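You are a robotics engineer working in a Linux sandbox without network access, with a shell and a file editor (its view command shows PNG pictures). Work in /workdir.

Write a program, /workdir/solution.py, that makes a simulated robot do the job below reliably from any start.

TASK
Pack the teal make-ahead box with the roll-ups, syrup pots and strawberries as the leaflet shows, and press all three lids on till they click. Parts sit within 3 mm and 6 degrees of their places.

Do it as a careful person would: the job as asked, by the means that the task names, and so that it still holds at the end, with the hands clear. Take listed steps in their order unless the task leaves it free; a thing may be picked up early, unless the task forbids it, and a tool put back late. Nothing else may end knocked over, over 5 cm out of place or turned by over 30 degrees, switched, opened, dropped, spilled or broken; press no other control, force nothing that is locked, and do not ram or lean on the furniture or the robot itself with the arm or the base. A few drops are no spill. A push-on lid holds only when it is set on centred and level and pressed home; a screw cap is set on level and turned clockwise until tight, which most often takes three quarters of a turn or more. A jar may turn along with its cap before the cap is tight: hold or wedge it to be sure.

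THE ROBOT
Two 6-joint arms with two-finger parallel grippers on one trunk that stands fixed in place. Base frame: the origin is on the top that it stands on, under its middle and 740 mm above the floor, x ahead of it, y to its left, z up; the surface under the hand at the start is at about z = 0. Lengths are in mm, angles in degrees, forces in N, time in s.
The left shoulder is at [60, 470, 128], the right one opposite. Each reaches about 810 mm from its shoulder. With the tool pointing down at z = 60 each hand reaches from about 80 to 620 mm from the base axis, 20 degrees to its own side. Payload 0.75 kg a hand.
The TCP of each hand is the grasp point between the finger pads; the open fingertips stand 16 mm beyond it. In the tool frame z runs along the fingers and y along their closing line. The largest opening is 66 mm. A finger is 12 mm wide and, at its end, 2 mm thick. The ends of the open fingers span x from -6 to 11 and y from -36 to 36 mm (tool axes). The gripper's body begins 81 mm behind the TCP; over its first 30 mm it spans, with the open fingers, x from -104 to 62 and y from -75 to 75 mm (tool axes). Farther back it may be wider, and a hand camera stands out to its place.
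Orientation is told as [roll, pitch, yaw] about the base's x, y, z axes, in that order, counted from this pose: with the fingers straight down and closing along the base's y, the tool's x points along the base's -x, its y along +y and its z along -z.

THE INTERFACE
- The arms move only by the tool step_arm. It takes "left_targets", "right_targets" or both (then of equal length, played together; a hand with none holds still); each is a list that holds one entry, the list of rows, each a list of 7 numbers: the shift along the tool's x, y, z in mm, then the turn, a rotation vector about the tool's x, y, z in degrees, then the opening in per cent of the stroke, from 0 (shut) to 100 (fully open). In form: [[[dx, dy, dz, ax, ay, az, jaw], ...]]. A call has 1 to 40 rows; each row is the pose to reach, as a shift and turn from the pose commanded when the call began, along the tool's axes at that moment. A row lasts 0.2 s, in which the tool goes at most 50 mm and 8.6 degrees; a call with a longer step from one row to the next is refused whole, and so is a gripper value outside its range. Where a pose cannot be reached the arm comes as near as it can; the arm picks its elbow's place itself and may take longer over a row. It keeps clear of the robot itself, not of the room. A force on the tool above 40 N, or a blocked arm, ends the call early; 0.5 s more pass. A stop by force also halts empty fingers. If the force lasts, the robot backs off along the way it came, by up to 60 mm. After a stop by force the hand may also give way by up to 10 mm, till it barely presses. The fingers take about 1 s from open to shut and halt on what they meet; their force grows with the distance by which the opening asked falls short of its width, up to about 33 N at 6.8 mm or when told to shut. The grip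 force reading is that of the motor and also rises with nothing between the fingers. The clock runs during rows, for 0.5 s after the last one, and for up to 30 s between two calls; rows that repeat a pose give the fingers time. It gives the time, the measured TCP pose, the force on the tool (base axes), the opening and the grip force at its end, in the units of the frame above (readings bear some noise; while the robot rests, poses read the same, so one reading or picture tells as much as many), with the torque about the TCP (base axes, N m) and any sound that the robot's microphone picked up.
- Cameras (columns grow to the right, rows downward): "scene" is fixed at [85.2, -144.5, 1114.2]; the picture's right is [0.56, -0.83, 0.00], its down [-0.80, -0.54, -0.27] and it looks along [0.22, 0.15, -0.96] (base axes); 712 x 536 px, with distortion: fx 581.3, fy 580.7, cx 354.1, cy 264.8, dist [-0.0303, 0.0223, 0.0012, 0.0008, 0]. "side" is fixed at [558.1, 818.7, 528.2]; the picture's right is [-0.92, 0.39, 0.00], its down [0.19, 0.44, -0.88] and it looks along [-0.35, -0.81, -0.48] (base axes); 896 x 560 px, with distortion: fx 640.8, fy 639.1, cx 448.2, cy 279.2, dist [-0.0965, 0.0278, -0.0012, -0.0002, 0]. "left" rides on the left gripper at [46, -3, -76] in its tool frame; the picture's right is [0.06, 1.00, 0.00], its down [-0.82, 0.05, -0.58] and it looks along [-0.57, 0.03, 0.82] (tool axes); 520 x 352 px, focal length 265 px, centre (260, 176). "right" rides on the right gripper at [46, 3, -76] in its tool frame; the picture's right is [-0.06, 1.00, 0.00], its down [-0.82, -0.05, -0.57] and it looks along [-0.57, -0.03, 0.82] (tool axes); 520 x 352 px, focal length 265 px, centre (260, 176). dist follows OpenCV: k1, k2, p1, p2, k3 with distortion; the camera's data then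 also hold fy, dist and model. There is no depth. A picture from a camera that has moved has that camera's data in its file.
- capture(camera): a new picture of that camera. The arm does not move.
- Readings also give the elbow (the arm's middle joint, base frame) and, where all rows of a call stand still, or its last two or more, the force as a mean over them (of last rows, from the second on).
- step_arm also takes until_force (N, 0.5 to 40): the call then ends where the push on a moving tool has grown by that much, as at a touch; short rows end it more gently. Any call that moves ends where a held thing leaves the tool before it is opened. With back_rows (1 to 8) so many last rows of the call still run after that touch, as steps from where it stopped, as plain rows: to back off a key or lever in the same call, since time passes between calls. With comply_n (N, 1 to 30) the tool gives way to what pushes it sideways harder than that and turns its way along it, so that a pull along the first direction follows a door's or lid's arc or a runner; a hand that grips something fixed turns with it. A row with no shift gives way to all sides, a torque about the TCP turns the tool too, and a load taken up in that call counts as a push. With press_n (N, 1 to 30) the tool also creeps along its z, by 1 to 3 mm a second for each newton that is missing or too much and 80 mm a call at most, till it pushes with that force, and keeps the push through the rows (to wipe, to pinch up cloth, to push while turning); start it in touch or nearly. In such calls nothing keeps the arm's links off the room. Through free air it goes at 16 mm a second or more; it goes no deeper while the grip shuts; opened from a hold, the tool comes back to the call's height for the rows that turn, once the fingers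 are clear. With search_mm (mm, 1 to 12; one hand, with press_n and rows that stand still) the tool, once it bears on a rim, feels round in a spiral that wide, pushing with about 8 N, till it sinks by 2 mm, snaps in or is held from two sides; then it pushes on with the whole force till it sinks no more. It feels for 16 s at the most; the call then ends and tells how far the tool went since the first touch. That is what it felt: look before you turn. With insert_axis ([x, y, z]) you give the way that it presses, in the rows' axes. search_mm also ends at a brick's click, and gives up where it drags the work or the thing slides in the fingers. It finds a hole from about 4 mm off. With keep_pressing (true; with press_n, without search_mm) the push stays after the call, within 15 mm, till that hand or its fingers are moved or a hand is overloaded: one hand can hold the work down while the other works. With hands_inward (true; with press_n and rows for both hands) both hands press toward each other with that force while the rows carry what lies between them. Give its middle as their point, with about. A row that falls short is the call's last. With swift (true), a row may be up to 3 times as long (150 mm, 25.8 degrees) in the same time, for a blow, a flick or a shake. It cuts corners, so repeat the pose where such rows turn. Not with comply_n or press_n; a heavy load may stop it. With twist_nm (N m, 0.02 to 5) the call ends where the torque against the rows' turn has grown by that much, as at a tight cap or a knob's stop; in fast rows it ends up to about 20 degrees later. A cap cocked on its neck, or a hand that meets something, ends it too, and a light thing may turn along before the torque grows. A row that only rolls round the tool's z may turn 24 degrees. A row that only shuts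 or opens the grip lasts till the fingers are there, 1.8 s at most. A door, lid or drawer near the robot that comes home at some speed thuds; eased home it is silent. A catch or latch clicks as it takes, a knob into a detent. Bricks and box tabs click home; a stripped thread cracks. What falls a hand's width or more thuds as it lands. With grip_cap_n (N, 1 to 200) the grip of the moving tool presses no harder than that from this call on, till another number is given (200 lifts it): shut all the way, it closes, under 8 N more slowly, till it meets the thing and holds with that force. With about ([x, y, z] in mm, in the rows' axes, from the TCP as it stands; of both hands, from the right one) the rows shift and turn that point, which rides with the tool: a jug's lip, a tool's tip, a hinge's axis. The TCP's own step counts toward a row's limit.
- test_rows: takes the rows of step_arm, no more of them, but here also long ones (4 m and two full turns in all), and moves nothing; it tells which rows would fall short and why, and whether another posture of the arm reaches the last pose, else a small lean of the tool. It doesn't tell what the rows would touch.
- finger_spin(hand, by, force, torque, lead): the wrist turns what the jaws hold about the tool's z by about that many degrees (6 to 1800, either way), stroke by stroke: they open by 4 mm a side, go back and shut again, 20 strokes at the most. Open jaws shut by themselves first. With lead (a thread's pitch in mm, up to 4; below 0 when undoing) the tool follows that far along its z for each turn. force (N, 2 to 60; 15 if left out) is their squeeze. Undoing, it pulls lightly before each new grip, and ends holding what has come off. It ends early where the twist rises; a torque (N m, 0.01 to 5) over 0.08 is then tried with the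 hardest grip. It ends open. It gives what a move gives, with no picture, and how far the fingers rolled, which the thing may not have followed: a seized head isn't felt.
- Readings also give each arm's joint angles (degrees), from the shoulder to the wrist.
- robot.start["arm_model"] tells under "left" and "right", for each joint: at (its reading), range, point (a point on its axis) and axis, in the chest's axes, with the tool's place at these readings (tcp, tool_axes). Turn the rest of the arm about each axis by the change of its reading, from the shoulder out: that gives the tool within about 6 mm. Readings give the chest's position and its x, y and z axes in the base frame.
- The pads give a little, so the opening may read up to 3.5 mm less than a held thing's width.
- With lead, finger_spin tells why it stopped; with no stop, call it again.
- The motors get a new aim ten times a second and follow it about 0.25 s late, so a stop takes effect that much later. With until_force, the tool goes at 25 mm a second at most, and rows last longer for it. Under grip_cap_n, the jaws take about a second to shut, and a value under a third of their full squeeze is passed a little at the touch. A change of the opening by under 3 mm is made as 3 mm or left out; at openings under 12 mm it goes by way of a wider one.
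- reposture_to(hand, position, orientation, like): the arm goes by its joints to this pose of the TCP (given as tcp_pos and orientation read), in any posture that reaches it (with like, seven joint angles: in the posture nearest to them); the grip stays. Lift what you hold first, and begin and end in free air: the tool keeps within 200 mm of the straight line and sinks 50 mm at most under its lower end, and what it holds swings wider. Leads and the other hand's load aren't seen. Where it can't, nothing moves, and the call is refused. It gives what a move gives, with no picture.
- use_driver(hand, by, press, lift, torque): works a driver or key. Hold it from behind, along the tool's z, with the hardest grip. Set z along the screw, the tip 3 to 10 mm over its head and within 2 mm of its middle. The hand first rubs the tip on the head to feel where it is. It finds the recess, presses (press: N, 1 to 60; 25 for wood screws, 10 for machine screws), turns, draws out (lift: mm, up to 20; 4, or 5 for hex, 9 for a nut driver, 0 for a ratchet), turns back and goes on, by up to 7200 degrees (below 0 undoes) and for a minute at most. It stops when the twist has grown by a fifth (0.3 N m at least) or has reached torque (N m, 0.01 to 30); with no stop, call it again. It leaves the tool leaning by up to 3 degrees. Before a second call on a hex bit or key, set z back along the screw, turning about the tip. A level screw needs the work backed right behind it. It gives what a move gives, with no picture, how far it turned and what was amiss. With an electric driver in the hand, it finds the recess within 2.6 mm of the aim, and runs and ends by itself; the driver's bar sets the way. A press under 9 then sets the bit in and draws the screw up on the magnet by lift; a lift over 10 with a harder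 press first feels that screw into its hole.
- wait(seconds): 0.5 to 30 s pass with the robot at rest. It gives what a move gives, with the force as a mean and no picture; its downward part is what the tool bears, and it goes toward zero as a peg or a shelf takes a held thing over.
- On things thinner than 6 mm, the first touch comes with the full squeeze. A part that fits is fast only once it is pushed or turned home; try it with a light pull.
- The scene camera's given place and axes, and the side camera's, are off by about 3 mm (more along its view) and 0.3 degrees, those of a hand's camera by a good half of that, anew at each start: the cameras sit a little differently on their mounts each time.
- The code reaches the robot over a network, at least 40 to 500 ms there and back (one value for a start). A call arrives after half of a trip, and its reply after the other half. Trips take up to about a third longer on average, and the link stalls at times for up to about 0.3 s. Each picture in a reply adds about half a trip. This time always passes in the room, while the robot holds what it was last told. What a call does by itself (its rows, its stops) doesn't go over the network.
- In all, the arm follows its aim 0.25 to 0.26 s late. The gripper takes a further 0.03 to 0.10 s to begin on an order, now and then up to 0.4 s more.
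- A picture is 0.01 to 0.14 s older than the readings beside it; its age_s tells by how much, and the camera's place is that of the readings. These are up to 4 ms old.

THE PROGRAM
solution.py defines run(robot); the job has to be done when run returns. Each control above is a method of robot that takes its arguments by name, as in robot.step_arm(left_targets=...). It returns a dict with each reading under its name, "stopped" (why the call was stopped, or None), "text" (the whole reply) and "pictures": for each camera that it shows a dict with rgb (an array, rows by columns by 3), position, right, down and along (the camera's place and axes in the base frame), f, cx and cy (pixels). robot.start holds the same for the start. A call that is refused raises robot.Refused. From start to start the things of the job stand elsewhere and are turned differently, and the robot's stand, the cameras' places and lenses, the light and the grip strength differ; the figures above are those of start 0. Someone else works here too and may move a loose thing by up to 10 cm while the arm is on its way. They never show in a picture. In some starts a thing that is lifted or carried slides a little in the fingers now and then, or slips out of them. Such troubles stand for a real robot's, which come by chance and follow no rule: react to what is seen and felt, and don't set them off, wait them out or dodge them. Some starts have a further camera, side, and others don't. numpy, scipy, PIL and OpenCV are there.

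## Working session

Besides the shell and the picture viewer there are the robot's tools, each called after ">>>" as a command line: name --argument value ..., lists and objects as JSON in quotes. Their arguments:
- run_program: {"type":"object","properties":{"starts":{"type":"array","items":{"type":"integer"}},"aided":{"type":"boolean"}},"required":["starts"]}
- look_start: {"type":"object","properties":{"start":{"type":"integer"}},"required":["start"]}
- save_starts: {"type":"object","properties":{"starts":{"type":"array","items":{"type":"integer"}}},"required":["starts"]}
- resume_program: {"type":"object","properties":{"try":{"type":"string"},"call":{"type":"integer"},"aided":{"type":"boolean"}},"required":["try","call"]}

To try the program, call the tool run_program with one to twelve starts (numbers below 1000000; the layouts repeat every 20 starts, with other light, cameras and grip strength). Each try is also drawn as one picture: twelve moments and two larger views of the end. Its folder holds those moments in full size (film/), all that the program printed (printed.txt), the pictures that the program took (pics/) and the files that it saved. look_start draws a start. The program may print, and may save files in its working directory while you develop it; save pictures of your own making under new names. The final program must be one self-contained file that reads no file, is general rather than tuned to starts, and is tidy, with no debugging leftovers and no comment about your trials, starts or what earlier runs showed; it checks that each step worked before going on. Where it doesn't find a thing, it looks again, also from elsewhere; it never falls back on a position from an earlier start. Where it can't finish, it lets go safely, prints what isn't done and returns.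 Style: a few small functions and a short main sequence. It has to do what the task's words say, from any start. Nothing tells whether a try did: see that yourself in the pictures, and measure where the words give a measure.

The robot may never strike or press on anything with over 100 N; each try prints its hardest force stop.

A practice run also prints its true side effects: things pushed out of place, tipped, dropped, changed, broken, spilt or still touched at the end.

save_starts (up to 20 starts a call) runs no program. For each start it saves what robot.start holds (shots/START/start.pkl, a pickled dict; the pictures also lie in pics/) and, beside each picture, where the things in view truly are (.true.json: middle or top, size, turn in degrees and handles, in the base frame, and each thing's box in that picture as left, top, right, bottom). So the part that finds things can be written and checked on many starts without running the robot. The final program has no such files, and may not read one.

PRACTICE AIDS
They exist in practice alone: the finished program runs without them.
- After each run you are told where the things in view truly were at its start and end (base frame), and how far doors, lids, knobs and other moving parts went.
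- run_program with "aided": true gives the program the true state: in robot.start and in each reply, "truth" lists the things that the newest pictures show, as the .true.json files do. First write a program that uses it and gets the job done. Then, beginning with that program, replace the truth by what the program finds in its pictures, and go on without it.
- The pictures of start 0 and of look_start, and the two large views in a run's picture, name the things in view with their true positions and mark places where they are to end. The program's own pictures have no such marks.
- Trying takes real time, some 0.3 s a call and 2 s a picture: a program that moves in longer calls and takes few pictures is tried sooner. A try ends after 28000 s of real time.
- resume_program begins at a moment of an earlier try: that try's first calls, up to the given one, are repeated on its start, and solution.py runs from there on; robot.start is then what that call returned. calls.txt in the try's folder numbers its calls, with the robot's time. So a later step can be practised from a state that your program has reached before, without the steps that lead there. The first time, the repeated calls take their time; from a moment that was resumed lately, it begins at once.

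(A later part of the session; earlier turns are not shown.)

```bash
cd /workdir; ls; ls dev dev/src; wc -l dev/src/*.py; cat dev/src/a_geometry.py dev/src/b_vision.py
```

```text
dev
pics
runs
shots
solution.py
start0
w
dev:
b1.py
c1.py
c2.py
dbg.py
ex1.py
ex2.py
ex3.py
ex4.py
exlib.py
f1.py
fit.py
k1.py
k2.py
k3.py
k4.py
kin_test.py
lv.py
old
p1.py
p2.py
p3.py
p4.py
plot.py
q1.py
q2.py
q3.py
q4.py
q5.py
q6.py
r1.py
r2.py
r3.py
r4.py
reachmap.py
sheet.py
src
survey.py
t1.py
t10.py
t11.py
t12.py
t13.py
t14.py
t15.py
t2.py
t3.py
t4.py
t5.py
t6.py
t7.py
t8.py
t9.py
tool.py
v0.py
x1.py
x2.py

dev/src:
a_geometry.py
b_vision.py
c_parts.py
d_belief.py
e_arm.py
f_room.py
  168 dev/src/a_geometry.py
  186 dev/src/b_vision.py
  171 dev/src/c_parts.py
   66 dev/src/d_belief.py
  191 dev/src/e_arm.py
  135 dev/src/f_room.py
  917 total
"""Packs the make-ahead box as its leaflet shows and presses the three lids on.

The scene camera finds the things; the hand cameras measure them by matching
outlines of known shapes. The same pictures calibrate the arms, whose motor
readings are some degrees off. Lengths are in mm, angles in degrees.
"""
from collections import namedtuple
from dataclasses import dataclass
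from itertools import product

import cv2
import numpy as np
from numpy.linalg import inv, norm
from scipy import ndimage
from scipy.linalg import block_diag
from scipy.spatial import ConvexHull
from scipy.spatial.transform import Rotation


# ---------------------------------------------------------------- geometry

def pose(place=(0, 0, 0), turn=(0, 0, 0)):
    """A 4 x 4 pose from a place and a rotation vector."""
    T = np.eye(4)
    T[:3, :3] = cv2.Rodrigues(np.radians(np.asarray(turn, float)))[0]
    T[:3, 3] = place
    return T


def level(x=0, y=0, z=0, yaw=0):
    return pose((x, y, z), (0, 0, yaw))


def twist(T):
    """The place and the rotation vector of a pose, as six numbers."""
    return np.r_[T[:3, 3], Rotation.from_matrix(T[:3, :3]).as_rotvec(degrees=True)]


def nudged(T, step):
    return T @ pose(step[:3], step[3:])


DOWN = pose(turn=(0, 180, 0))


def raised(T, height):
    return level(z=height) @ T


def adjoint(T):
    """Turns small steps of the frame T into steps of the frame that T is told in."""
    R = T[:3, :3]
    return np.block([[R, np.radians(np.cross(T[:3, 3], R, axisb=0, axisc=0))], [0 * R, R]])


def heading(T):
    return np.degrees(np.arctan2(T[1, 0], T[0, 0]))


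def upright(T, z=None):
    """The level pose with the same place and heading, or else at this height."""
    return level(T[0, 3], T[1, 3], T[2, 3] if z is None else z, heading(T))


def apart(A, B):
    """The distance between two poses, seen from above."""
    return norm(A[:2, 3] - B[:2, 3])


def wrap(angle, period=360):
    return (angle + period / 2) % period - period / 2


def carried(T, points):
    return np.asarray(points, float) @ T[:3, :3].T + T[:3, 3]


def variances(*spreads):
    return np.diag(np.square(np.array(spreads, float)))


def block(xs, ys, zs):
    return np.array([(x, y, z) for x in xs for y in ys for z in zs], float)


def lathe(profile, sides=32):
    """The corners of a round solid from its (radius, height) profile."""
    a = np.arange(sides) * 2 * np.pi / sides
    return np.vstack([np.c_[r * np.cos(a), r * np.sin(a), np.full(sides, z)] for r, z in profile])


def rounded(x, y, radius, profile, steps=3):
    """Copies of an (outset, height) profile round a rectangle with round corners."""
    out, z = np.array(profile, float).T
    loop = []
    for k, (sx, sy) in enumerate([(1, 1), (-1, 1), (-1, -1), (1, -1)]):
        for a in (k + np.linspace(0, 1, steps + 1)) * np.pi / 2:
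            loop.append(np.c_[sx * (x - radius) + (radius + out) * np.cos(a),
                              sy * (y - radius) + (radius + out) * np.sin(a), z])
    return loop


def wall(loop):
    """The convex pieces between neighbouring profiles of a closed loop."""
    return [np.r_[a, b] for a, b in zip(loop, loop[1:] + loop[:1]) if norm(a - b) > 1e-6]


class Shape:
    """A union of convex solids, with sample points along its edges."""

    def __init__(self, solids, spacing=3.0):
        hulls = [ConvexHull(points) for points in solids]
        self.corners = [h.points[h.vertices] for h in hulls]
        self.planes = [np.unique(h.equations.round(5), axis=0) for h in hulls]
        every = np.vstack(self.corners)
        self.bounds = block(*zip(every.min(0), every.max(0)))
        samples = []
        for k, hull in enumerate(hulls):
            rows = self._edge_samples(hull, spacing)
            for planes in self.planes[:k] + self.planes[k + 1:]:
                rows = rows[(rows[:, :3] @ planes[:, :3].T + planes[:, 3]).max(1) > 0.02]
            samples.append(rows)
        samples = np.vstack(samples)
        self.points, self.along, self.face_a, self.face_b = np.split(samples[:, :12], 4, axis=1)
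        self.length = samples[:, 12]
        self.sharp = (self.face_a * self.face_b).sum(1) < 0.6

    @staticmethod
    def _edge_samples(hull, spacing):
        rows, normals = [], hull.equations[:, :3]
        for i, triangle in enumerate(hull.simplices):
            for corner, j in enumerate(hull.neighbors[i]):
                if j > i and normals[i] @ normals[j] < 0.9999:
                    a, b = hull.points[np.delete(triangle, corner)]
                    size = norm(b - a)
                    n = max(1, round(size / spacing))
                    rows += [[*(a + (b - a) * (m + 0.5) / n), *(b - a) / size,
                              *normals[i], *normals[j], size / n] for m in range(n)]
        return np.array(rows)

    @staticmethod
    def _near(seen, rays, grow):
        """Which rays pass through the rectangle round these points of a camera's frame."""
        if seen[:, 2].min() < 5:
            return np.full(len(rays), seen[:, 2].max() > 5)
        flat, margin = seen[:, :2] / seen[:, 2:], (2 * abs(grow) + 0.1) / seen[:, 2].min()
        return ((rays[:, :2] > flat.min(0) - margin) & (rays[:, :2] < flat.max(0) + margin)).all(1)

    def depth(self, T, rays, grow=0.0):
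        """How deep the rays (x, y, 1) of a camera go before they meet the shape at T."""
        depth, back = np.full(len(rays), np.inf), inv(T)
        if not self._near(carried(T, self.bounds), rays, grow).any():
            return depth
        origin, ways = back[:3, 3], rays @ back[:3, :3].T
        for corners, planes in zip(self.corners, self.planes):
            near = self._near(carried(T, corners), rays, grow)
            if near.any():
                slope = ways[near] @ planes[:, :3].T + 1e-12
                t = -(planes[:, :3] @ origin + planes[:, 3] - grow) / slope
                enter, leave = np.where(slope < 0, t, 0).max(1), np.where(slope > 0, t, np.inf).min(1)
                depth[near] = np.minimum(depth[near], np.where(enter < leave, enter, np.inf))
        return depth

    def gap(self, points):
        """About how far the nearest of these points is from the shape, up to 15; negative inside."""
        low, high = self.bounds[0] - 15, self.bounds[-1] + 15
        points = points[((points > low) & (points < high)).all(1)]
        return min((points @ planes[:, :3].T + planes[:, 3]).max(1).min(initial=15) for planes in self.planes)


# ---------------------------------------------------------------- pictures

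WOOD = np.array([190, 152, 110])
WOOD_RANGE = ((18, 46), (0.25, 0.58), (60, 252))


def in_range(image, bounds):
    """From 0 to 1: whether colours lie within soft bounds of hue, saturation and value."""
    hsv = cv2.cvtColor(image.astype(np.float32), cv2.COLOR_RGB2HSV)
    hsv[..., 0] = (hsv[..., 0] + 60) % 360 - 60
    low, high = np.array(bounds, float).T
    return np.clip(np.minimum(hsv - low, high - hsv) / (4, 0.12, 50) + 0.5, 0, 1).prod(-1)


class View:
    """A picture without distortion."""

    def __init__(self, picture):
        rgb = picture["rgb"]
        self.focal = picture["f"]
        self.centre = np.array([picture["cx"], picture["cy"]]) - 0.5
        if picture.get("dist") is not None:
            u, v = self.centre
            given = np.array([[self.focal, 0, u], [0, picture["fy"], v], [0, 0, 1]])
            ideal = np.array([[self.focal, 0, u], [0, self.focal, v], [0, 0, 1]])
            rgb = cv2.undistort(rgb, given, np.array(picture["dist"], float), None, ideal)
        self.image = cv2.GaussianBlur(rgb.astype(np.float32), (0, 0), 0.6)
        self.size = np.array(rgb.shape[1::-1])
        turn = Rotation.from_matrix(np.c_[picture["right"], picture["down"], picture["along"]])
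        self.told_pose = pose(picture["position"], turn.as_rotvec(degrees=True))

    def pixels(self, points):
        return points[..., :2] / points[..., 2:] * self.focal + self.centre

    def rays(self, pixels):
        return np.c_[(pixels - self.centre) / self.focal, np.ones(len(pixels))]

    def holds(self, pixels):
        return ((pixels > 3) & (pixels < self.size - 4)).all(-1)

    def colours(self, pixels):
        return cv2.remap(self.image, pixels.astype(np.float32), None, cv2.INTER_LINEAR,
                         borderMode=cv2.BORDER_REPLICATE)

    def likeness(self, bounds):
        """How well each pixel lies in a colour range, with the table top as a white card."""
        wood = in_range(self.image, WOOD_RANGE) > 0.5
        gain = WOOD / np.median(self.image[wood], axis=0) if wood.mean() > 0.03 else 1
        return in_range(self.image * gain, bounds)


class Outline:
    """The edges of a shape that a view shows, given the shape's pose T in the camera."""

    def __init__(self, view, shape, T, covers=()):
        points, turn = carried(T, shape.points), T[:3, :3]
        front_a = (shape.face_a @ turn.T * points).sum(1) < 0
        front_b = (shape.face_b @ turn.T * points).sum(1) < 0
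        drawn = np.where(shape.sharp, front_a | front_b, front_a ^ front_b)
        i = np.flatnonzero(drawn & (points[:, 2] > 20))
        i = i[view.holds(view.pixels(points[i]))]
        for cover, place, grow in [*covers, (shape, T, -0.1)]:
            i = i[cover.depth(place, points[i] / points[i, 2:], grow) > points[i, 2] - 0.3]
        points, self.index = points[i], i
        self.pixels = view.pixels(points)
        step = view.pixels(points + 0.1 * shape.along[i] @ turn.T) - self.pixels + 1e-9
        self.tangent = step / norm(step, axis=1, keepdims=True)
        self.normal = self.tangent @ [[0, 1], [-1, 0]]
        inside = [np.isfinite(shape.depth(T, view.rays(self.pixels + s * self.normal))) for s in (0.6, -0.6)]
        self.normal[inside[0]] *= -1
        self.outer = inside[0] != inside[1]
        self.weight = np.minimum(10 * norm(step, axis=1) * shape.length[i], 6) * np.where(self.outer, 1, 0.3)
        pull = np.c_[self.normal, -(self.normal * points[:, :2]).sum(1) / points[:, 2]]
        pull = pull * view.focal / points[:, 2:] @ turn
        self.slopes = np.c_[pull, np.radians(np.cross(shape.points[i], pull))]

    def evidence(self, view, tint, reach):
        """Where edges cross each sample's normal, and how much each looks like the shape's."""
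        steps = np.arange(-2 * reach - 6, 2 * reach + 7) / 2
        line = self.pixels[:, None] + steps[:, None] * self.normal[:, None]
        strips = [view.colours(line + s * self.tangent[:, None]) for s in (-1, 0, 1)]
        colour = sum(strips) / 3
        scale = ndimage.uniform_filter1d(colour.mean(2), 9, axis=1) + 40
        change = norm(np.roll(colour, -1, 1) - np.roll(colour, 1, 1), axis=2) / scale
        sideways = norm(strips[2] - strips[0], axis=2) / scale / 2
        before, after = np.roll(change, 1, 1), np.roll(change, -1, 1)
        peak = (change > before) & (change >= after) & (abs(steps) <= reach)
        offset = steps + peak * 0.25 * (before - after) / np.minimum(before - 2 * change + after, -1e-6)
        hue = tint(colour)
        drop = np.clip(np.roll(hue, 4, 1) - np.roll(hue, -4, 1), -0.2, 0.8)
        likeness = np.where(self.outer[:, None], 0.2 + drop, 0.6)
        return offset, peak * likeness * change ** 2 / (change ** 2 + 4 * sideways ** 2 + 0.04 ** 2)


def best_guess(outline, strength, doubt, reach):
    """The step of pose, among those that the doubt allows, that lays most samples on edges."""
    random = np.random.default_rng(0)
    rows, middle = np.arange(len(strength))[:, None], strength.shape[1] // 2
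    mean, spread, firmness = np.zeros(6), doubt, inv(doubt)
    for blur in np.geomspace(max(reach / 5, 1.5), 0.8, 6):
        field = np.minimum(ndimage.gaussian_filter1d(strength, 2 * blur, axis=1) * 5 * blur, 1)
        guesses = random.multivariate_normal(mean, spread, 600, check_valid="ignore")
        columns = np.clip(np.rint(2 * outline.slopes @ guesses.T).astype(int) + middle, 0, 2 * middle)
        score = 0.1 * outline.weight @ field[rows, columns] - 0.5 * (guesses @ firmness * guesses).sum(1)
        best = guesses[np.argsort(score)[-30:]]
        mean, spread = best[-8:].mean(0), 1.5 * np.cov(best.T)
    return mean


Fit = namedtuple("Fit", "pose information pull share score surprise")


def match(view, shape, tint, T, doubt, covers=()):
    """Lays a shape on its edges, starting from T with the covariance doubt.

    Gives the pose, the information and the pull that the edges have on it, and how much
    they confirm of the silhouette (share) and of all edges (score); None if little is in view.
    """
    expected, firmness = T, inv(doubt)
    for stage in range(4):
        outline = Outline(view, shape, T, covers)
        if outline.weight.sum() < 25:
            return None
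        J = outline.slopes
        if stage == 0:
            reach = int(np.clip(3 * np.sqrt(np.percentile((J @ doubt * J).sum(1), 80)), 3, 60))
            T = nudged(T, best_guess(outline, outline.evidence(view, tint, reach)[1], doubt, reach))
            continue
        offset, strength = outline.evidence(view, tint, 7)
        step, so_far = np.zeros(6), twist(inv(expected) @ T)
        for width in np.geomspace(2.5 / stage, 0.7, 6):
            miss = offset - (J @ step)[:, None]
            vote = strength * np.exp(-0.5 * (miss / width) ** 2)
            total = vote.sum(1)
            weight = outline.weight * total / (total + 0.15) / (15 * width ** 2)
            information = J.T @ (J * weight[:, None])
            pull = J.T @ (weight * (vote * miss).sum(1) / (total + 1e-9))
            step += np.linalg.solve(information + firmness, pull - firmness @ (so_far + step))
        T = nudged(T, step)
    confirmed = np.minimum(total / np.where(outline.outer, 0.6, 0.45), 1)
    share, score = (np.average(confirmed, weights=outline.weight * k + 1e-6) for k in (outline.outer, 1))
    shift = twist(inv(expected) @ T)
    return Fit(T, information, firmness @ shift, share, score, shift @ firmness @ shift)


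CELL = 2.5
TABLE = np.stack(np.meshgrid(np.arange(-40, 600, CELL), np.arange(-620, 660, CELL), indexing="ij"), -1)


def footprint(solids, yaw):
    """A pattern that is positive under the solids and negative round them."""
    corners = [carried(level(yaw=yaw), solid)[:, 1::-1] / CELL for solid in solids]
    half = int(abs(np.vstack(corners)).max()) + 7

    def filled(groups):
        mask = np.zeros((2 * half + 1, 2 * half + 1), np.uint8)
        for points in groups:
            cv2.fillConvexPoly(mask, cv2.convexHull(np.rint((points + half) * 8).astype(np.int32)), 1, shift=3)
        return mask

    inside, distance = filled(corners), ndimage.distance_transform_edt(1 - filled([np.vstack(corners)]))
    round_it = (distance > 1) & (distance < 5)
    return (inside / inside.sum() - round_it / round_it.sum()).astype(np.float32)


def likely_places(view, camera, kind):
    """Where a kind of thing stands out in its colour: (x, y, yaw), the likeliest first."""
    solids = kind.solids[:kind.coloured]
    corners = np.vstack(solids)
    layers = np.dstack([kind.tint(view.image), view.likeness(kind.colour)]).astype(np.float32)
    plan = np.zeros(TABLE.shape, np.float32)
    for z in np.linspace(corners[:, 2].min(), corners[:, 2].max(), 5)[2:] + 3 - kind.bottom:
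        seen = carried(inv(camera), np.dstack([TABLE, np.full(TABLE.shape[:2], z)]))
        pixels = view.pixels(np.maximum(seen, (-np.inf, -np.inf, 1))).astype(np.float32)
        plan += cv2.remap(layers, pixels, None, cv2.INTER_LINEAR, borderMode=cv2.BORDER_REPLICATE) / 3
    plan[..., 1] *= view.holds(pixels) & (TABLE[..., 0] < 540)
    yaws = [0] if len(kind.turns) > 2 else np.arange(0, 180, np.degrees(5 / abs(corners[:, :2]).max()))
    patterns = [footprint(solids, yaw) for yaw in yaws]
    scores = np.array([cv2.filter2D(plan[..., 0], -1, pattern) * cv2.filter2D(plan[..., 1], -1, pattern.clip(0))
                       for pattern in patterns])
    best = scores.max(0)
    peaks = np.argwhere((best == ndimage.maximum_filter(best, 13)) & (best > 0.04))
    peaks = sorted(map(tuple, peaks), key=lambda cell: -best[cell])[:kind.count + 6]
    return [(*TABLE[i, j], yaws[scores[:, i, j].argmax()] + twin) for i, j in peaks for twin in kind.twins]
```

```bash
cd /workdir; cat dev/src/c_parts.py dev/src/d_belief.py
```

```text
# ---------------------------------------------------------------- the parts
# A part's origin is the middle of its underside, a roll-up's is on its axis.
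# The box's x points to its pot end.

SIGNS = (-1, 1)


def box_solids():
    solids = wall(rounded(114.8, 93, 6.8, [(-3.2, 0), (0, 3.2), (0, 55.2), (-0.8, 56), (-2.2, 56),
                                           (-3, 55.2), (-3, 0.5)]))
    ring = wall(rounded(21.65, 21.65, 21.65, [(0, 1), (0, 10.9), (-2.15, 10.9), (-2.15, 1)], 4))
    for s in SIGNS:
        solids += [block((17, 58), (s * y - 1.43, s * y + 1.43), (1, 13)) for y in (20.55, 73.55)]
        solids += [block((56.6, 59.4), (s * 19.4, s * 74.7), (1, 13.01))]
        solids += [block((9 + k * 2.6, 9 + k * 5.45), (s * 83.3, s * 91), (1, 42.5)) for k in SIGNS]
        solids += [block((106, 113), (s * 2.6, s * 5.45), (1, 42.5))]
        solids += [piece + (83.5, s * 47, 0) for piece in ring]
    return solids + [block((-112.3, 112.3), (-90.5, 90.5), (0.6, 3))]


def divider_solids(half, ribs):
    plate = np.r_[block((4.7 - half, half - 4.7), (-2, 2), [0]), block((-half, half), (-2, 2), (4.7, 46))]
    return [plate] + [block((s * 2.6, s * 5.5), (-6, 6), (0.2, 38.5)) for s in SIGNS if ribs]


def rack_solids():
    solids = [block((-54, 54), (-86, 86), (0, 3)), block((-29.8, 29.8), (-1.8, 1.8), (1, 40))]
    for s in SIGNS:
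        for k in SIGNS:
            solids += [block((s * 50.9, s * 53.9), (k * 12, k * 79), (1, 12))]
            solids += [block((s * 31.2, s * 36.9), (k * y - 1.85, k * y + 1.85), (1, 15))
                       for y in (10.5, 41.65, 48.6, 79.7)]
    return solids


def roll_solids():
    profile = [(10.7, -47.6), (12.8, -44.8), (12.8, 44.8), (10.7, 47.6)]
    return [lathe(profile)[:, [2, 0, 1]]]


def pot_solids():
    collar = rounded(21.4, 21.4, 21.4, [(0, 26.5), (0, 33), (-1.9, 33), (-1.9, 26.5)], 6)
    return [lathe([(18.3, 0), (19.4, 26.6)])] + wall(collar)


def berry_solids():
    profile = [(7.4, -18.5), (11.1, -17.5), (15.1, -12), (16.6, -5), (15.4, 2), (13.2, 9), (9.7, 16),
               (5.6, 22), (1.5, 23.6)]
    lying = level(-0.5, -0.3, 14.2, -7) @ pose(turn=(0, 24.2, 0))
    return [carried(lying, lathe(profile, 24)[:, [2, 0, 1]])]


def handle_solids():
    return [np.vstack(rounded(34.8, 7.8, 2, [(0, 12), (0, 25.3), (-1.7, 27)], 2))]


def tray_solids():
    rim = [(-1, 0), (0, 3), (0, 9.5), (-1, 10.5), (-2.5, 10.5), (-3.5, 9.5), (-4, 0.2)]
    return [np.vstack(rounded(158, 153, 12, [(0, 0.1), (0, 4.3)]))] + wall(rounded(160, 155, 14, rim))


def both_fingers(finger, opening):
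    return [(np.array(finger) + (0, opening / 2, 0)) * (1, s, 1) for s in SIGNS]


PAD = (3, 0, 16)          # the middle of the fingertips, in the tool's frame
FINGER_OUTLINE = [(8.75, 0, 16), (-1.5, 0, 16), (23.2, 36.7, -60), (-29.85, 7.9, -62)]
FINGER = np.r_[block((-1.5, 8.75), (0, 1.5), [16]), block((-18, 18), (1, 18.5), [-24]),
               block((-28, 29), (2.5, 26), [-48]), block((-22, 22), (3, 26), [-78])]
FINGER_SKIN = ndimage.zoom(FINGER.reshape(4, 2, 2, 3), (10, 2.5, 1, 1), order=1).reshape(-1, 3)
CARRIAGE = block((-22, 22), (7, 60), (-78, -58))
HAND = [block((-22, 22), (-75, 75), (-105, -78.5)), block((-35, 25), (-30, 30), (-240, -100)),
        block((-104, -30), (-32, 32), (-150, -101))]


def contrast(more, less, gain):
    """A tint that tells how much the colour channels 'more' outweigh the channels 'less'."""
    def tint(colours):
        a, b = colours[..., more].mean(-1), colours[..., less].mean(-1)
        return gain * (a - b) / (a + b + 20)
    return tint


def teal(colours):
    return np.clip(contrast([1, 2], [0], 5)(colours), -0.1, 1)


def white(colours):
    return np.log(colours.min(-1) + 20)


def syrupy(colours):
    return white(colours) + 1.2 * RED(colours)


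def black(colours):
    return np.clip((110 - colours.max(-1)) / 50, 0, 1)


WARM, COOL = contrast([0], [2], 2.5), contrast([2], [0], 4)
RED, YELLOW = contrast([0], [1], 2.5), contrast([1], [2], 2.5)
TEAL_RANGE = ((160, 200), (0.36, 2), (20, 999))
WHITE_RANGE = ((-99, 999), (-1, 0.36), (105, 999))
ROUND, HALVES = range(0, 360, 15), (0, 180)


@dataclass(eq=False)
class Kind:
    """A kind of thing: how it looks, and how it is held."""

    name: str
    count: int
    solids: list
    tint: object              # a function of colour that falls across its silhouette
    colour: tuple             # bounds of hue, saturation and value
    coloured: int = 1         # so many of the first solids show that colour
    clear: tuple = ()         # further solids, which are see-through
    turns: tuple = HALVES     # the turns about z that leave it the same
    twins: tuple = (0,)       # the turns at which it looks much alike
    holds: tuple = ()         # the points that the fingers may close on
    past: float = 0           # how far the fingertips go past that point
    width: float = 0          # between the fingers
    squeeze: float = 200      # N
    across: bool = False      # the fingers close along its x instead of its y
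    leans: tuple = ((0, 0),)  # how the tool may lean, sideways and backward
    soft: bool = False        # it flattens in the grip
    swing: float = 6          # how far it is apt to turn between the fingers
    axes: tuple = (0, 2)      # those of its axes whose direction can be seen

    def __post_init__(self):
        self.shape = Shape(self.solids)
        self.body = Shape([*self.solids, *self.clear]) if self.clear else self.shape
        self.bottom, self.top = self.body.bounds[[0, -1], 2]

    def doubt(self, shift, rise, tilt):
        """A covariance of its pose, with a yaw that moves its ends about as far as the shift."""
        yaw = 0 if self.turns is ROUND else np.degrees(0.8 * shift / abs(self.shape.bounds[:, :2]).max())
        return variances(shift, shift, rise, tilt, tilt, yaw + 0.1)

    def grip(self, hold, spin, lean):
        """The pose of the tool that holds the thing."""
        return (level(*hold, spin + 90 * self.across) @ pose(turn=(*lean, 0)) @ DOWN
                @ pose((-PAD[0], 0, self.past - PAD[2])))


TRAY = Kind("tray", 2, tray_solids(), COOL, ((-99, 999), (-1, 0.35), (35, 999)), twins=(0, 90))
BOX = Kind("box", 1, box_solids(), teal, TEAL_RANGE, coloured=16, turns=(0,), twins=HALVES,
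           holds=[(-14, 91.5, 42), (-14, -91.5, 42)], past=12, width=3)
LID = Kind("box lid", 1, handle_solids(), teal, TEAL_RANGE,
           clear=[block((-118.5, 118.5), (-96.5, 96.5), (0, 12))],
           holds=[(0, 0, 21)], past=4, width=15.6)
RACK = Kind("rack", 1, rack_solids(), WARM, ((17, 31), (0.5, 2), (90, 999)),
            holds=[(0, 0, 30)], past=10, width=3.6)
LONG = Kind("long divider", 1, divider_solids(88.5, True), white, WHITE_RANGE,
            holds=[(0, 0, 32)], past=6, width=12)
SHORT = Kind("short divider", 1, divider_solids(50, False), white, WHITE_RANGE,
             holds=[(0, 0, 37)], past=10, width=4)
ROLL = Kind("roll-up", 4, roll_solids(), WARM, ((27, 40), (0.56, 2), (40, 999)), axes=(0,),
            holds=[(0, 0, 0)], past=6, width=25.6, squeeze=4, soft=True,
            leans=[(lean, 0) for lean in (0, -9, 9, -14, 14)])
CAP = Kind("pot lid", 2, [lathe([(24, 0), (24, 9.4), (23.4, 10.4)])], YELLOW, ((39, 62), (0.52, 2), (60, 999)),
           turns=ROUND, axes=(2,), holds=[(0, 0, 6)], past=3.5, width=48, squeeze=8,
           leans=[(0, lean) for lean in (0, 12, 24)])
BERRY = Kind("strawberry", 2, berry_solids(), RED, ((-15, 12), (0.5, 2), (30, 999)),
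             turns=(0,), twins=range(0, 360, 30), axes=(0,),
             holds=[(0, 0, 11)], past=4.5, width=43, squeeze=5, across=True, swing=0)
POT = Kind("syrup pot", 2, pot_solids(), syrupy, ((10, 29), (0.45, 2), (40, 210)), turns=ROUND, axes=(2,),
           holds=[(0, 0, 29.5)], past=7, width=42, squeeze=8)
KINDS = [TRAY, BOX, LID, RACK, ROLL, CAP, BERRY, LONG, SHORT, POT]


# ---------------------------------------------------------------- what is where

class Belief:
    """A Kalman filter over the poses of cameras and things and the errors of the arms."""

    def __init__(self):
        self.links, self.doubt = [], np.zeros((0, 0))

    def add(self, link, doubt):
        self.links.append(link)
        self.doubt = block_diag(self.doubt, doubt)
        return slice(len(self.doubt) - len(doubt), len(self.doubt))

    def between(self, camera, thing):
        """The thing's pose in the camera, its slopes in the filter's state, and its covariance."""
        place = thing.place()
        J = thing.slopes(place) - camera.slopes(place)
        T = inv(camera.place()) @ place
        shake = adjoint(inv(T)) @ variances(0.2, 0.2, 0.3, 0.05, 0.05, 0.05) @ adjoint(inv(T)).T
        misfit = variances(*[norm(T[:3, 3]) / 1200] * 3, 0.1, 0.1, 0.1)
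        return T, J, J @ self.doubt @ J.T + shake + misfit

    def update(self, camera, thing, fit):
        so_far = np.zeros(len(self.doubt))
        for _ in range(3):
            T, J, spread = self.between(camera, thing)
            gain = self.doubt @ J.T @ inv(np.eye(6) + fit.information @ spread)
            total = gain @ (fit.information @ (twist(inv(T) @ fit.pose) + J @ so_far) + fit.pull)
            for link in self.links:
                link.correct((total - so_far)[link.span])
            so_far = total
        self.doubt -= gain @ fit.information @ J @ self.doubt
        self.doubt = (self.doubt + self.doubt.T) / 2


class Link:
    """A frame with an uncertain pose, fixed in the room or riding on a parent link."""

    def __init__(self, belief, T, doubt, parent=None):
        self.belief, self.pose, self.parent = belief, T, parent
        self.span = belief.add(self, doubt)

    def place(self):
        return self.parent.place() @ self.pose if self.parent else self.pose

    def own_slopes(self):
        return np.eye(6)

    def slopes(self, frame):
        """How a frame that rides on this link moves with the filter's state."""
        J = self.parent.slopes(frame) if self.parent else np.zeros((6, len(self.belief.doubt)))
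        J[:, self.span] = adjoint(inv(frame) @ self.place()) @ self.own_slopes()
        return J

    def correct(self, step):
        self.pose = nudged(self.pose, step)

    def loosen(self, doubt):
        self.belief.doubt[self.span, self.span] += doubt

    def restart(self, T, doubt, parent=None):
        self.pose, self.parent = T, parent
        self.belief.doubt[self.span] = self.belief.doubt[:, self.span] = 0
        self.loosen(doubt)
```

```bash
cd /workdir; cat dev/src/e_arm.py dev/src/f_room.py
```

```text
# ---------------------------------------------------------------- the arms

SHOULDERS = {"left": (60, 470, 128), "right": (60, -470, 128)}
JOINTS = [((0, 0, 0), 2), ((0, 0, 0), 1), ((59.55, 0, 300), 1),
          ((0, 0, 200), 2), ((0, 0, 100), 1), ((0, 0, 104.8), 2)]
MASSES = [(0.8, (0, 0, 0)), (0.8, (20, 0, 210)), (0.32, (0, 0, 105)),
          (0.41, (0, 0, 50)), (0.12, (0, 0, 45)), (0.8, (10, 0, 0))]
STROKE = 66


class Setback(Exception):
    """A step went wrong."""


def joint_frames(side, angles):
    """The frames of the six joints, and last that of the tool."""
    frames = [pose(SHOULDERS[side])]
    for angle, (offset, axis) in zip(angles, JOINTS):
        frames.append(frames[-1] @ pose(offset, np.eye(3)[axis] * angle))
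    return frames[1:] + [frames[-1] @ pose((0, 0, 95))]


def wrist_of(side, tool):
    return tool[:3, 3] - 199.8 * tool[:3, 2] - SHOULDERS[side]


def joint_angles(side, tool):
    wrist = wrist_of(side, tool)
    upper, fore, crank = np.hypot(59.55, 300), 300, np.arctan2(59.55, 300)
    bend = np.arccos(np.clip((wrist @ wrist - upper ** 2 - fore ** 2) / (2 * upper * fore), -1, 1))
    waist = np.arctan2(wrist[1], wrist[0])
    shoulder = (np.arctan2(norm(wrist[:2]), wrist[2]) - crank
                - np.arctan2(fore * np.sin(bend), upper + fore * np.cos(bend)))
    forearm = Rotation.from_euler("ZY", [waist, shoulder + bend + crank]).as_matrix()
    hand = Rotation.from_matrix(forearm.T @ tool[:3, :3]).as_euler("ZYZ")
    return np.degrees([waist, shoulder, bend + crank, *hand])


def gravity_torques(frames):
    centres = np.array([carried(frame, centre) for frame, (_, centre) in zip(frames, MASSES)])
    weights = np.outer([mass for mass, _ in MASSES], (0, 0, -9.81e-3))
    return np.array([frames[j][:3, axis] @ np.cross(centres[j:] - frames[j][:3, 3], weights[j:]).sum(0)
                     for j, (_, axis) in enumerate(JOINTS)])


class Arm(Link):
    """An arm whose link is its tool's true pose.

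    Its errors are six joint offsets, three joints' sag under gravity and its base's shift.
    It commands each joint ahead of its goal by what friction will hold back.
    """

    def __init__(self, robot, side, belief):
        self.robot, self.side = robot, side
        self.errors = np.r_[np.zeros(6), -0.06, -0.08, -0.2, np.zeros(3)]
        super().__init__(belief, None, variances(1.5, 1.5, 1.5, 3, 2, 2.5, 0.05, 0.08, 0.2, 0.7, 0.7, 1.8))
        self.read(robot.start)
        self.mount = inv(self.read_pose) @ View(robot.start["pictures"][side]).told_pose
        self.aim, self.jaw, self.clicks = self.read_pose, STROKE, 0
        self.way = np.zeros(6)                      # how each joint turned last, from -1 to 1
        self.friction = np.array([0.08, 0.25, 0.45, 0.18, 0.2, 0.16])
        self.lag_doubt = np.array([variances(1, s) for s in (0.04, 0.25, 0.15, 0.05, 0.06, 0.05)])

    def read(self, reply):
        turn = Rotation.from_euler("xyz", reply[self.side + "_orientation"], degrees=True)
        self.opening = reply[self.side + "_opening"]
        self.take_reading(pose(reply[self.side + "_tcp_pos"], turn.as_rotvec(degrees=True)) @ DOWN)

    def take_reading(self, tool):
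        self.read_pose, self.angles = tool, joint_angles(self.side, tool)
        self.torques = gravity_torques(joint_frames(self.side, self.angles))
        self.correct(0)

    def bias(self, torques):
        return self.errors[:6] + np.r_[0, self.errors[6:9], 0, 0] * torques

    def correct(self, step):
        self.errors = self.errors + step
        self.frames = joint_frames(self.side, self.angles + self.bias(self.torques))
        self.pose = pose(self.errors[9:]) @ self.frames[-1]

    def own_slopes(self):
        back = inv(self.frames[-1])
        turns = np.array([adjoint(back @ frame)[:, 3 + axis]
                          for frame, (_, axis) in zip(self.frames, JOINTS)]).T
        return np.c_[turns, (turns * self.torques)[:, 1:4], adjoint(back)[:, :3]]

    def readings_for(self, tool):
        """The joint readings at which the tool truly has this pose, and the torques there."""
        angles = joint_angles(self.side, pose(-self.errors[9:]) @ tool)
        torques = gravity_torques(joint_frames(self.side, angles))
        return angles - self.bias(torques), torques

    def strain(self, tool):
        """Grows as a pose comes nearer to the arm's limits, and passes 1 at them."""
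        angles = self.readings_for(tool)[0]
        knuckles = carried(joint_frames(self.side, angles)[-1], block((-28, 28), (-58, 58), [-50]))
        near = norm((knuckles - SHOULDERS[self.side])[:, :2], axis=1).min()
        far = norm(wrist_of(self.side, tool))
        return max((far - 400) / 200, (170 - near) / 66, (angles[4] - 60) / 62,
                   abs(angles[3]) / 150, abs(angles[5]) / 168) + abs(angles[5]) / 5000

    def lead(self, torques):
        sag = np.array([0, 0.45 - 0.15 * torques[1], -0.3, 0, 0, 0])
        return sag + self.way * (self.friction + [0, 0.08 * abs(torques[1]), 0, 0, 0, 0])

    def learn_lag(self, travel):
        """After a free move: corrects the friction and what the robot is taken to aim at."""
        aimed = joint_angles(self.side, self.aim)
        for j, miss in enumerate(aimed - self.angles - self.lead(self.torques)):
            doubt, slopes = self.lag_doubt[j], np.array([1, self.way[j]])
            doubt[0, 0] += 0.08 ** 2 + (0.3 * min(travel / 200, 1)) ** 2 + 25 * (abs(miss) > 1.2)
            gain = doubt @ slopes / (slopes @ doubt @ slopes + 0.13 ** 2)
            doubt -= np.outer(gain, slopes @ doubt)
            aimed[j] -= gain[0] * miss
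            self.friction[j] += gain[1] * miss
        self.aim = joint_frames(self.side, aimed)[-1]

    def route(self, goals, pace):
        """Tool poses along straight lines through the goals, turning the way the wrist can."""
        here, poses = self.pose, []
        for goal in goals:
            spin = wrap(heading(goal) - heading(here))
            a, b = joint_angles(self.side, here), joint_angles(self.side, goal)
            spin += 360 * np.round(((b[0] - b[5]) - (a[0] - a[5]) - spin) / 360)
            lean = twist(inv(level(yaw=spin) @ here) @ goal)[3:]
            shift = goal[:3, 3] - here[:3, 3]
            n = int(max(norm(shift) / pace, (abs(spin) + norm(lean)) / 6)) + 1
            for part in np.arange(1, n + 1) / n:
                between = level(yaw=spin * part) @ here @ pose(turn=lean * part)
                between[:3, 3] = here[:3, 3] + shift * part
                poses.append(between)
            here = goal
        return poses

    def send(self, aims, **options):
        """Commands these poses one after the other, in as many calls as it takes."""
        steps = []
        for last, aim in zip([self.aim] + aims, aims):
            step = twist(inv(last) @ aim)
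            n = int(max(norm(step[:3]) / 48, norm(step[3:]) / 8.3)) + 1
            steps += [nudged(last, step * k / n) for k in range(1, n + 1)]
        for k in range(0, len(steps), 40):
            rows = [[*twist(inv(self.aim) @ aim).tolist(), 100 * self.jaw / STROKE] for aim in steps[k:k + 40]]
            reply = self.robot.step_arm(**{self.side + "_targets": [rows]}, **options)
            self.read(reply)
            self.clicks += any(word in str(reply.get("heard")) for word in ("snap", "click"))
            self.aim = self.read_pose if reply["stopped"] else steps[k:k + 40][-1]
            if reply["stopped"]:
                raise Setback(reply["stopped"])

    def move(self, *goals, pace=30, touch=False, **options):
        """Takes the tool through these true poses; with touch, it may be held up on the way."""
        start, last, aims = self.pose, self.angles, []
        for tool in self.route(goals, pace):
            angles, torques = self.readings_for(tool)
            self.way, last = np.clip(self.way + (angles - last) / 0.1, -1, 1), angles
            aims.append(joint_frames(self.side, angles + self.lead(torques))[-1])
        self.send(aims + aims[-1:], **options)
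        travel = norm(twist(inv(start) @ self.pose) * (1, 1, 1, 2, 2, 2))
        self.loosen(variances(*[0.02] * 6, 0, 0, 0, 0.1, 0.1, 0.1) * travel / 100)
        if not touch:
            self.learn_lag(travel)

    def miss(self, goal):
        return self.pose[:3, 3] - goal[:3, 3]

    def travel(self, goal, height=100, **options):
        """Goes to a pose, crossing the table no lower than this height."""
        z = max(height, min(self.pose[2, 3], goal[2, 3]))
        self.move(*[raised(T, z - T[2, 3]) for T in (self.pose, goal) if T[2, 3] < z - 3], goal, **options)
        if norm(self.miss(goal)) > 6:
            self.move(goal, **options)
        if norm(self.miss(goal)) > 10:
            raise Setback(f"the {self.side} hand falls short")

    def set_jaw(self, jaw, **options):
        self.jaw = float(np.clip(jaw, 0, STROKE))
        self.send([self.aim] * 2, **options)

    def viewpoint(self, target, yaw, slant, distance):
        """The tool pose whose camera looks at a point along the heading yaw, slant off the plumb line."""
        camera = level(*target, yaw) @ pose(turn=(0, -slant, 0)) @ pose((0, 0, distance))
        return camera @ pose(turn=(0, 23, 0)) @ DOWN @ pose(-self.mount[:3, 3])

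    def bearing(self, target):
        """The heading from the shoulder to a point."""
        x, y, _ = np.subtract(target, SHOULDERS[self.side])
        return np.degrees(np.arctan2(y, x))


# ---------------------------------------------------------------- looking

Shot = namedtuple("Shot", "camera view hands")


class Thing(Link):
    def __init__(self, belief, kind):
        super().__init__(belief, level(300), np.zeros((6, 6)))
        self.kind, self.shape, self.known = kind, kind.shape, False
        self.slacks = []          # covariances of what may befall it unseen, the likeliest first
        self.spurned = []         # the tool poses that have failed to fetch it

    def rest(self, place, doubt, parent=None):
        """Takes it to stand free at about this place in the room."""
        self.restart(inv(parent.place()) @ place if parent else place, doubt, parent)
        self.shape, self.slacks = self.kind.shape, [self.kind.doubt(5, 0, 0)]
        if self.kind is not BOX:
            self.slacks.append(self.kind.doubt(5, 4, 5))

    def hold(self, arm, grip):
        """Takes it to be centred between the fingers, which have closed at about this grip."""
        kind, pinch = self.kind, adjoint(grip @ pose(PAD) @ level(z=-self.kind.past))
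        off = twist(inv(arm.place()) @ self.place() @ grip) * (1, 0, 1, 0, 1, 0)
        doubt = variances(0.7, 0.2, 0.7, 0.4, 1, 0.3 if kind.squeeze > 10 else 1)
        self.restart(nudged(np.eye(4), off) @ inv(grip), pinch @ doubt @ pinch.T, arm)
        self.slacks = [pinch @ variances(3, 0.3, 3, 0.5, kind.swing, 0.5) @ pinch.T]
        if kind.soft:
            flat, turn = (arm.opening + 0.5) / kind.width, grip[:3, :3]
            self.shape = Shape([solid @ turn * (1, flat, flat ** -0.5) @ turn.T for solid in kind.solids])


class Room:
    """The robot, its cameras and the things round it."""

    def __init__(self, robot):
        self.robot, self.belief = robot, Belief()
        self.arms = {side: Arm(robot, side, self.belief) for side in SHOULDERS}
        self.cameras = {side: Link(self.belief, arm.mount, variances(2, 2, 2.5, 0.25, 0.25, 0.25), arm)
                        for side, arm in self.arms.items()}
        self.cameras["scene"] = Link(self.belief, View(robot.start["pictures"]["scene"]).told_pose,
                                     variances(0, 0, 10, 0, 0, 0))
        self.things = [Thing(self.belief, kind) for kind in KINDS for _ in range(kind.count)]

    def known(self, but=None):
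        return [thing for thing in self.things if thing.known and thing is not but]

    def capture(self, name):
        view = View(self.robot.capture(camera=name)["pictures"][name])
        if name in self.arms:
            self.arms[name].take_reading(view.told_pose @ inv(self.arms[name].mount))
        hands = [(arm, Shape(both_fingers(FINGER, arm.opening) + HAND, 100)) for arm in self.arms.values()]
        return Shot(self.cameras[name], view, hands)

    def calibrate_mount(self, side):
        """The open fingers show how a hand's camera sits on its mount."""
        arm, shot = self.arms[side], self.capture(side)
        fingers = Link(self.belief, np.eye(4), np.zeros((6, 6)), arm)
        T, _, doubt = self.belief.between(shot.camera, fingers)
        fit = match(shot.view, Shape(both_fingers(FINGER_OUTLINE, arm.opening)), black, T, doubt)
        if fit and fit.share > 0.6:
            self.belief.update(shot.camera, fingers, fit)

    def fit(self, shot, thing, slack=0):
        back = inv(shot.camera.place())
        covers = [(other.shape, back @ other.place(), 0.7) for other in self.known(but=thing)]
        covers += [(shape, back @ arm.place(), 1.0) for arm, shape in shot.hands]
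        T, _, doubt = self.belief.between(shot.camera, thing)
        return match(shot.view, thing.shape, thing.kind.tint, T, doubt + slack, covers)

    def measure(self, shot, thing, slacks=()):
        """True if a thing is seen, False if it is missing, None if it is out of view.

        It is taken to have moved within one of the slacks only if that fits clearly better.
        """
        best, taken = self.fit(shot, thing), 0
        if best is None:
            return None
        seen = best.share > 0.55 and best.surprise < 20
        for slack in slacks:
            fit = self.fit(shot, thing, slack)
            if fit and fit.share > 0.55 and (not seen or fit.score > best.score + 0.06):
                best, taken, seen = fit, slack, True
        if seen:
            thing.loosen(taken)
            self.belief.update(shot.camera, thing, best)
        return seen

    def look(self, name, *focus):
        """Measures what a camera sees and seeks the lost things in focus; tells what was seen."""
        shot, seen = self.capture(name), {}
        for thing in sorted(self.known(), key=lambda thing: (thing.kind is not BOX, thing in focus)):
            if name in self.arms and thing.kind is not TRAY:
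                seen[thing] = self.measure(shot, thing, thing.slacks if thing in focus else ())
        for kind in KINDS:
            lost = [thing for thing in focus if thing.kind is kind and not thing.known]
            places = likely_places(shot.view, shot.camera.place(), kind) if lost else []
            for thing in lost:
                seen[thing] = self.seek(shot, thing, places)
        return seen

    def support(self, x, y):
        """The height of what lies at a point of the table, and the thing that it is."""
        eye, ray = inv(level(x, y, 300) @ DOWN), np.array([[0.0, 0, 1]])
        tops = [(300 - thing.shape.depth(eye @ thing.place(), ray)[0], thing) for thing in self.known()
                if not isinstance(thing.parent, Arm)]
        return max(tops + [(0, None)], key=lambda top: top[0])

    def seek(self, shot, thing, places):
        """Tries a lost thing at each of these places and keeps the one that fits best."""
        kind, last, found = thing.kind, thing.place(), []
        doubt = kind.doubt(5, 2.5 if kind is ROLL else 0.4, 0.2)
        for x, y, yaw in places:
            floor, below = self.support(x, y)
            if floor < 16 and not (below and below.kind is kind):
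                z = floor - kind.bottom + 3 * (kind is ROLL and floor > 0)
                thing.rest(level(x, y, z, yaw), doubt)
                fit = self.fit(shot, thing)
                if fit and max(fit.share, fit.score) > 0.62:
                    found.append((fit.score, z, fit))
        if not found:
            thing.rest(last, doubt)
            return False
        _, z, fit = max(found, key=lambda entry: entry[0])
        thing.rest(upright(shot.camera.place() @ fit.pose, z), doubt)
        if shot.camera.parent:
            thing.loosen(kind.doubt(30, 0, 0))
            self.belief.update(shot.camera, thing, fit)
        thing.known = True
        return True

    def clearance(self, points, but):
        """How near these points come to the things on the table."""
        return min(thing.kind.body.gap(carried(inv(thing.place()), points)) for thing in self.known(but))
```

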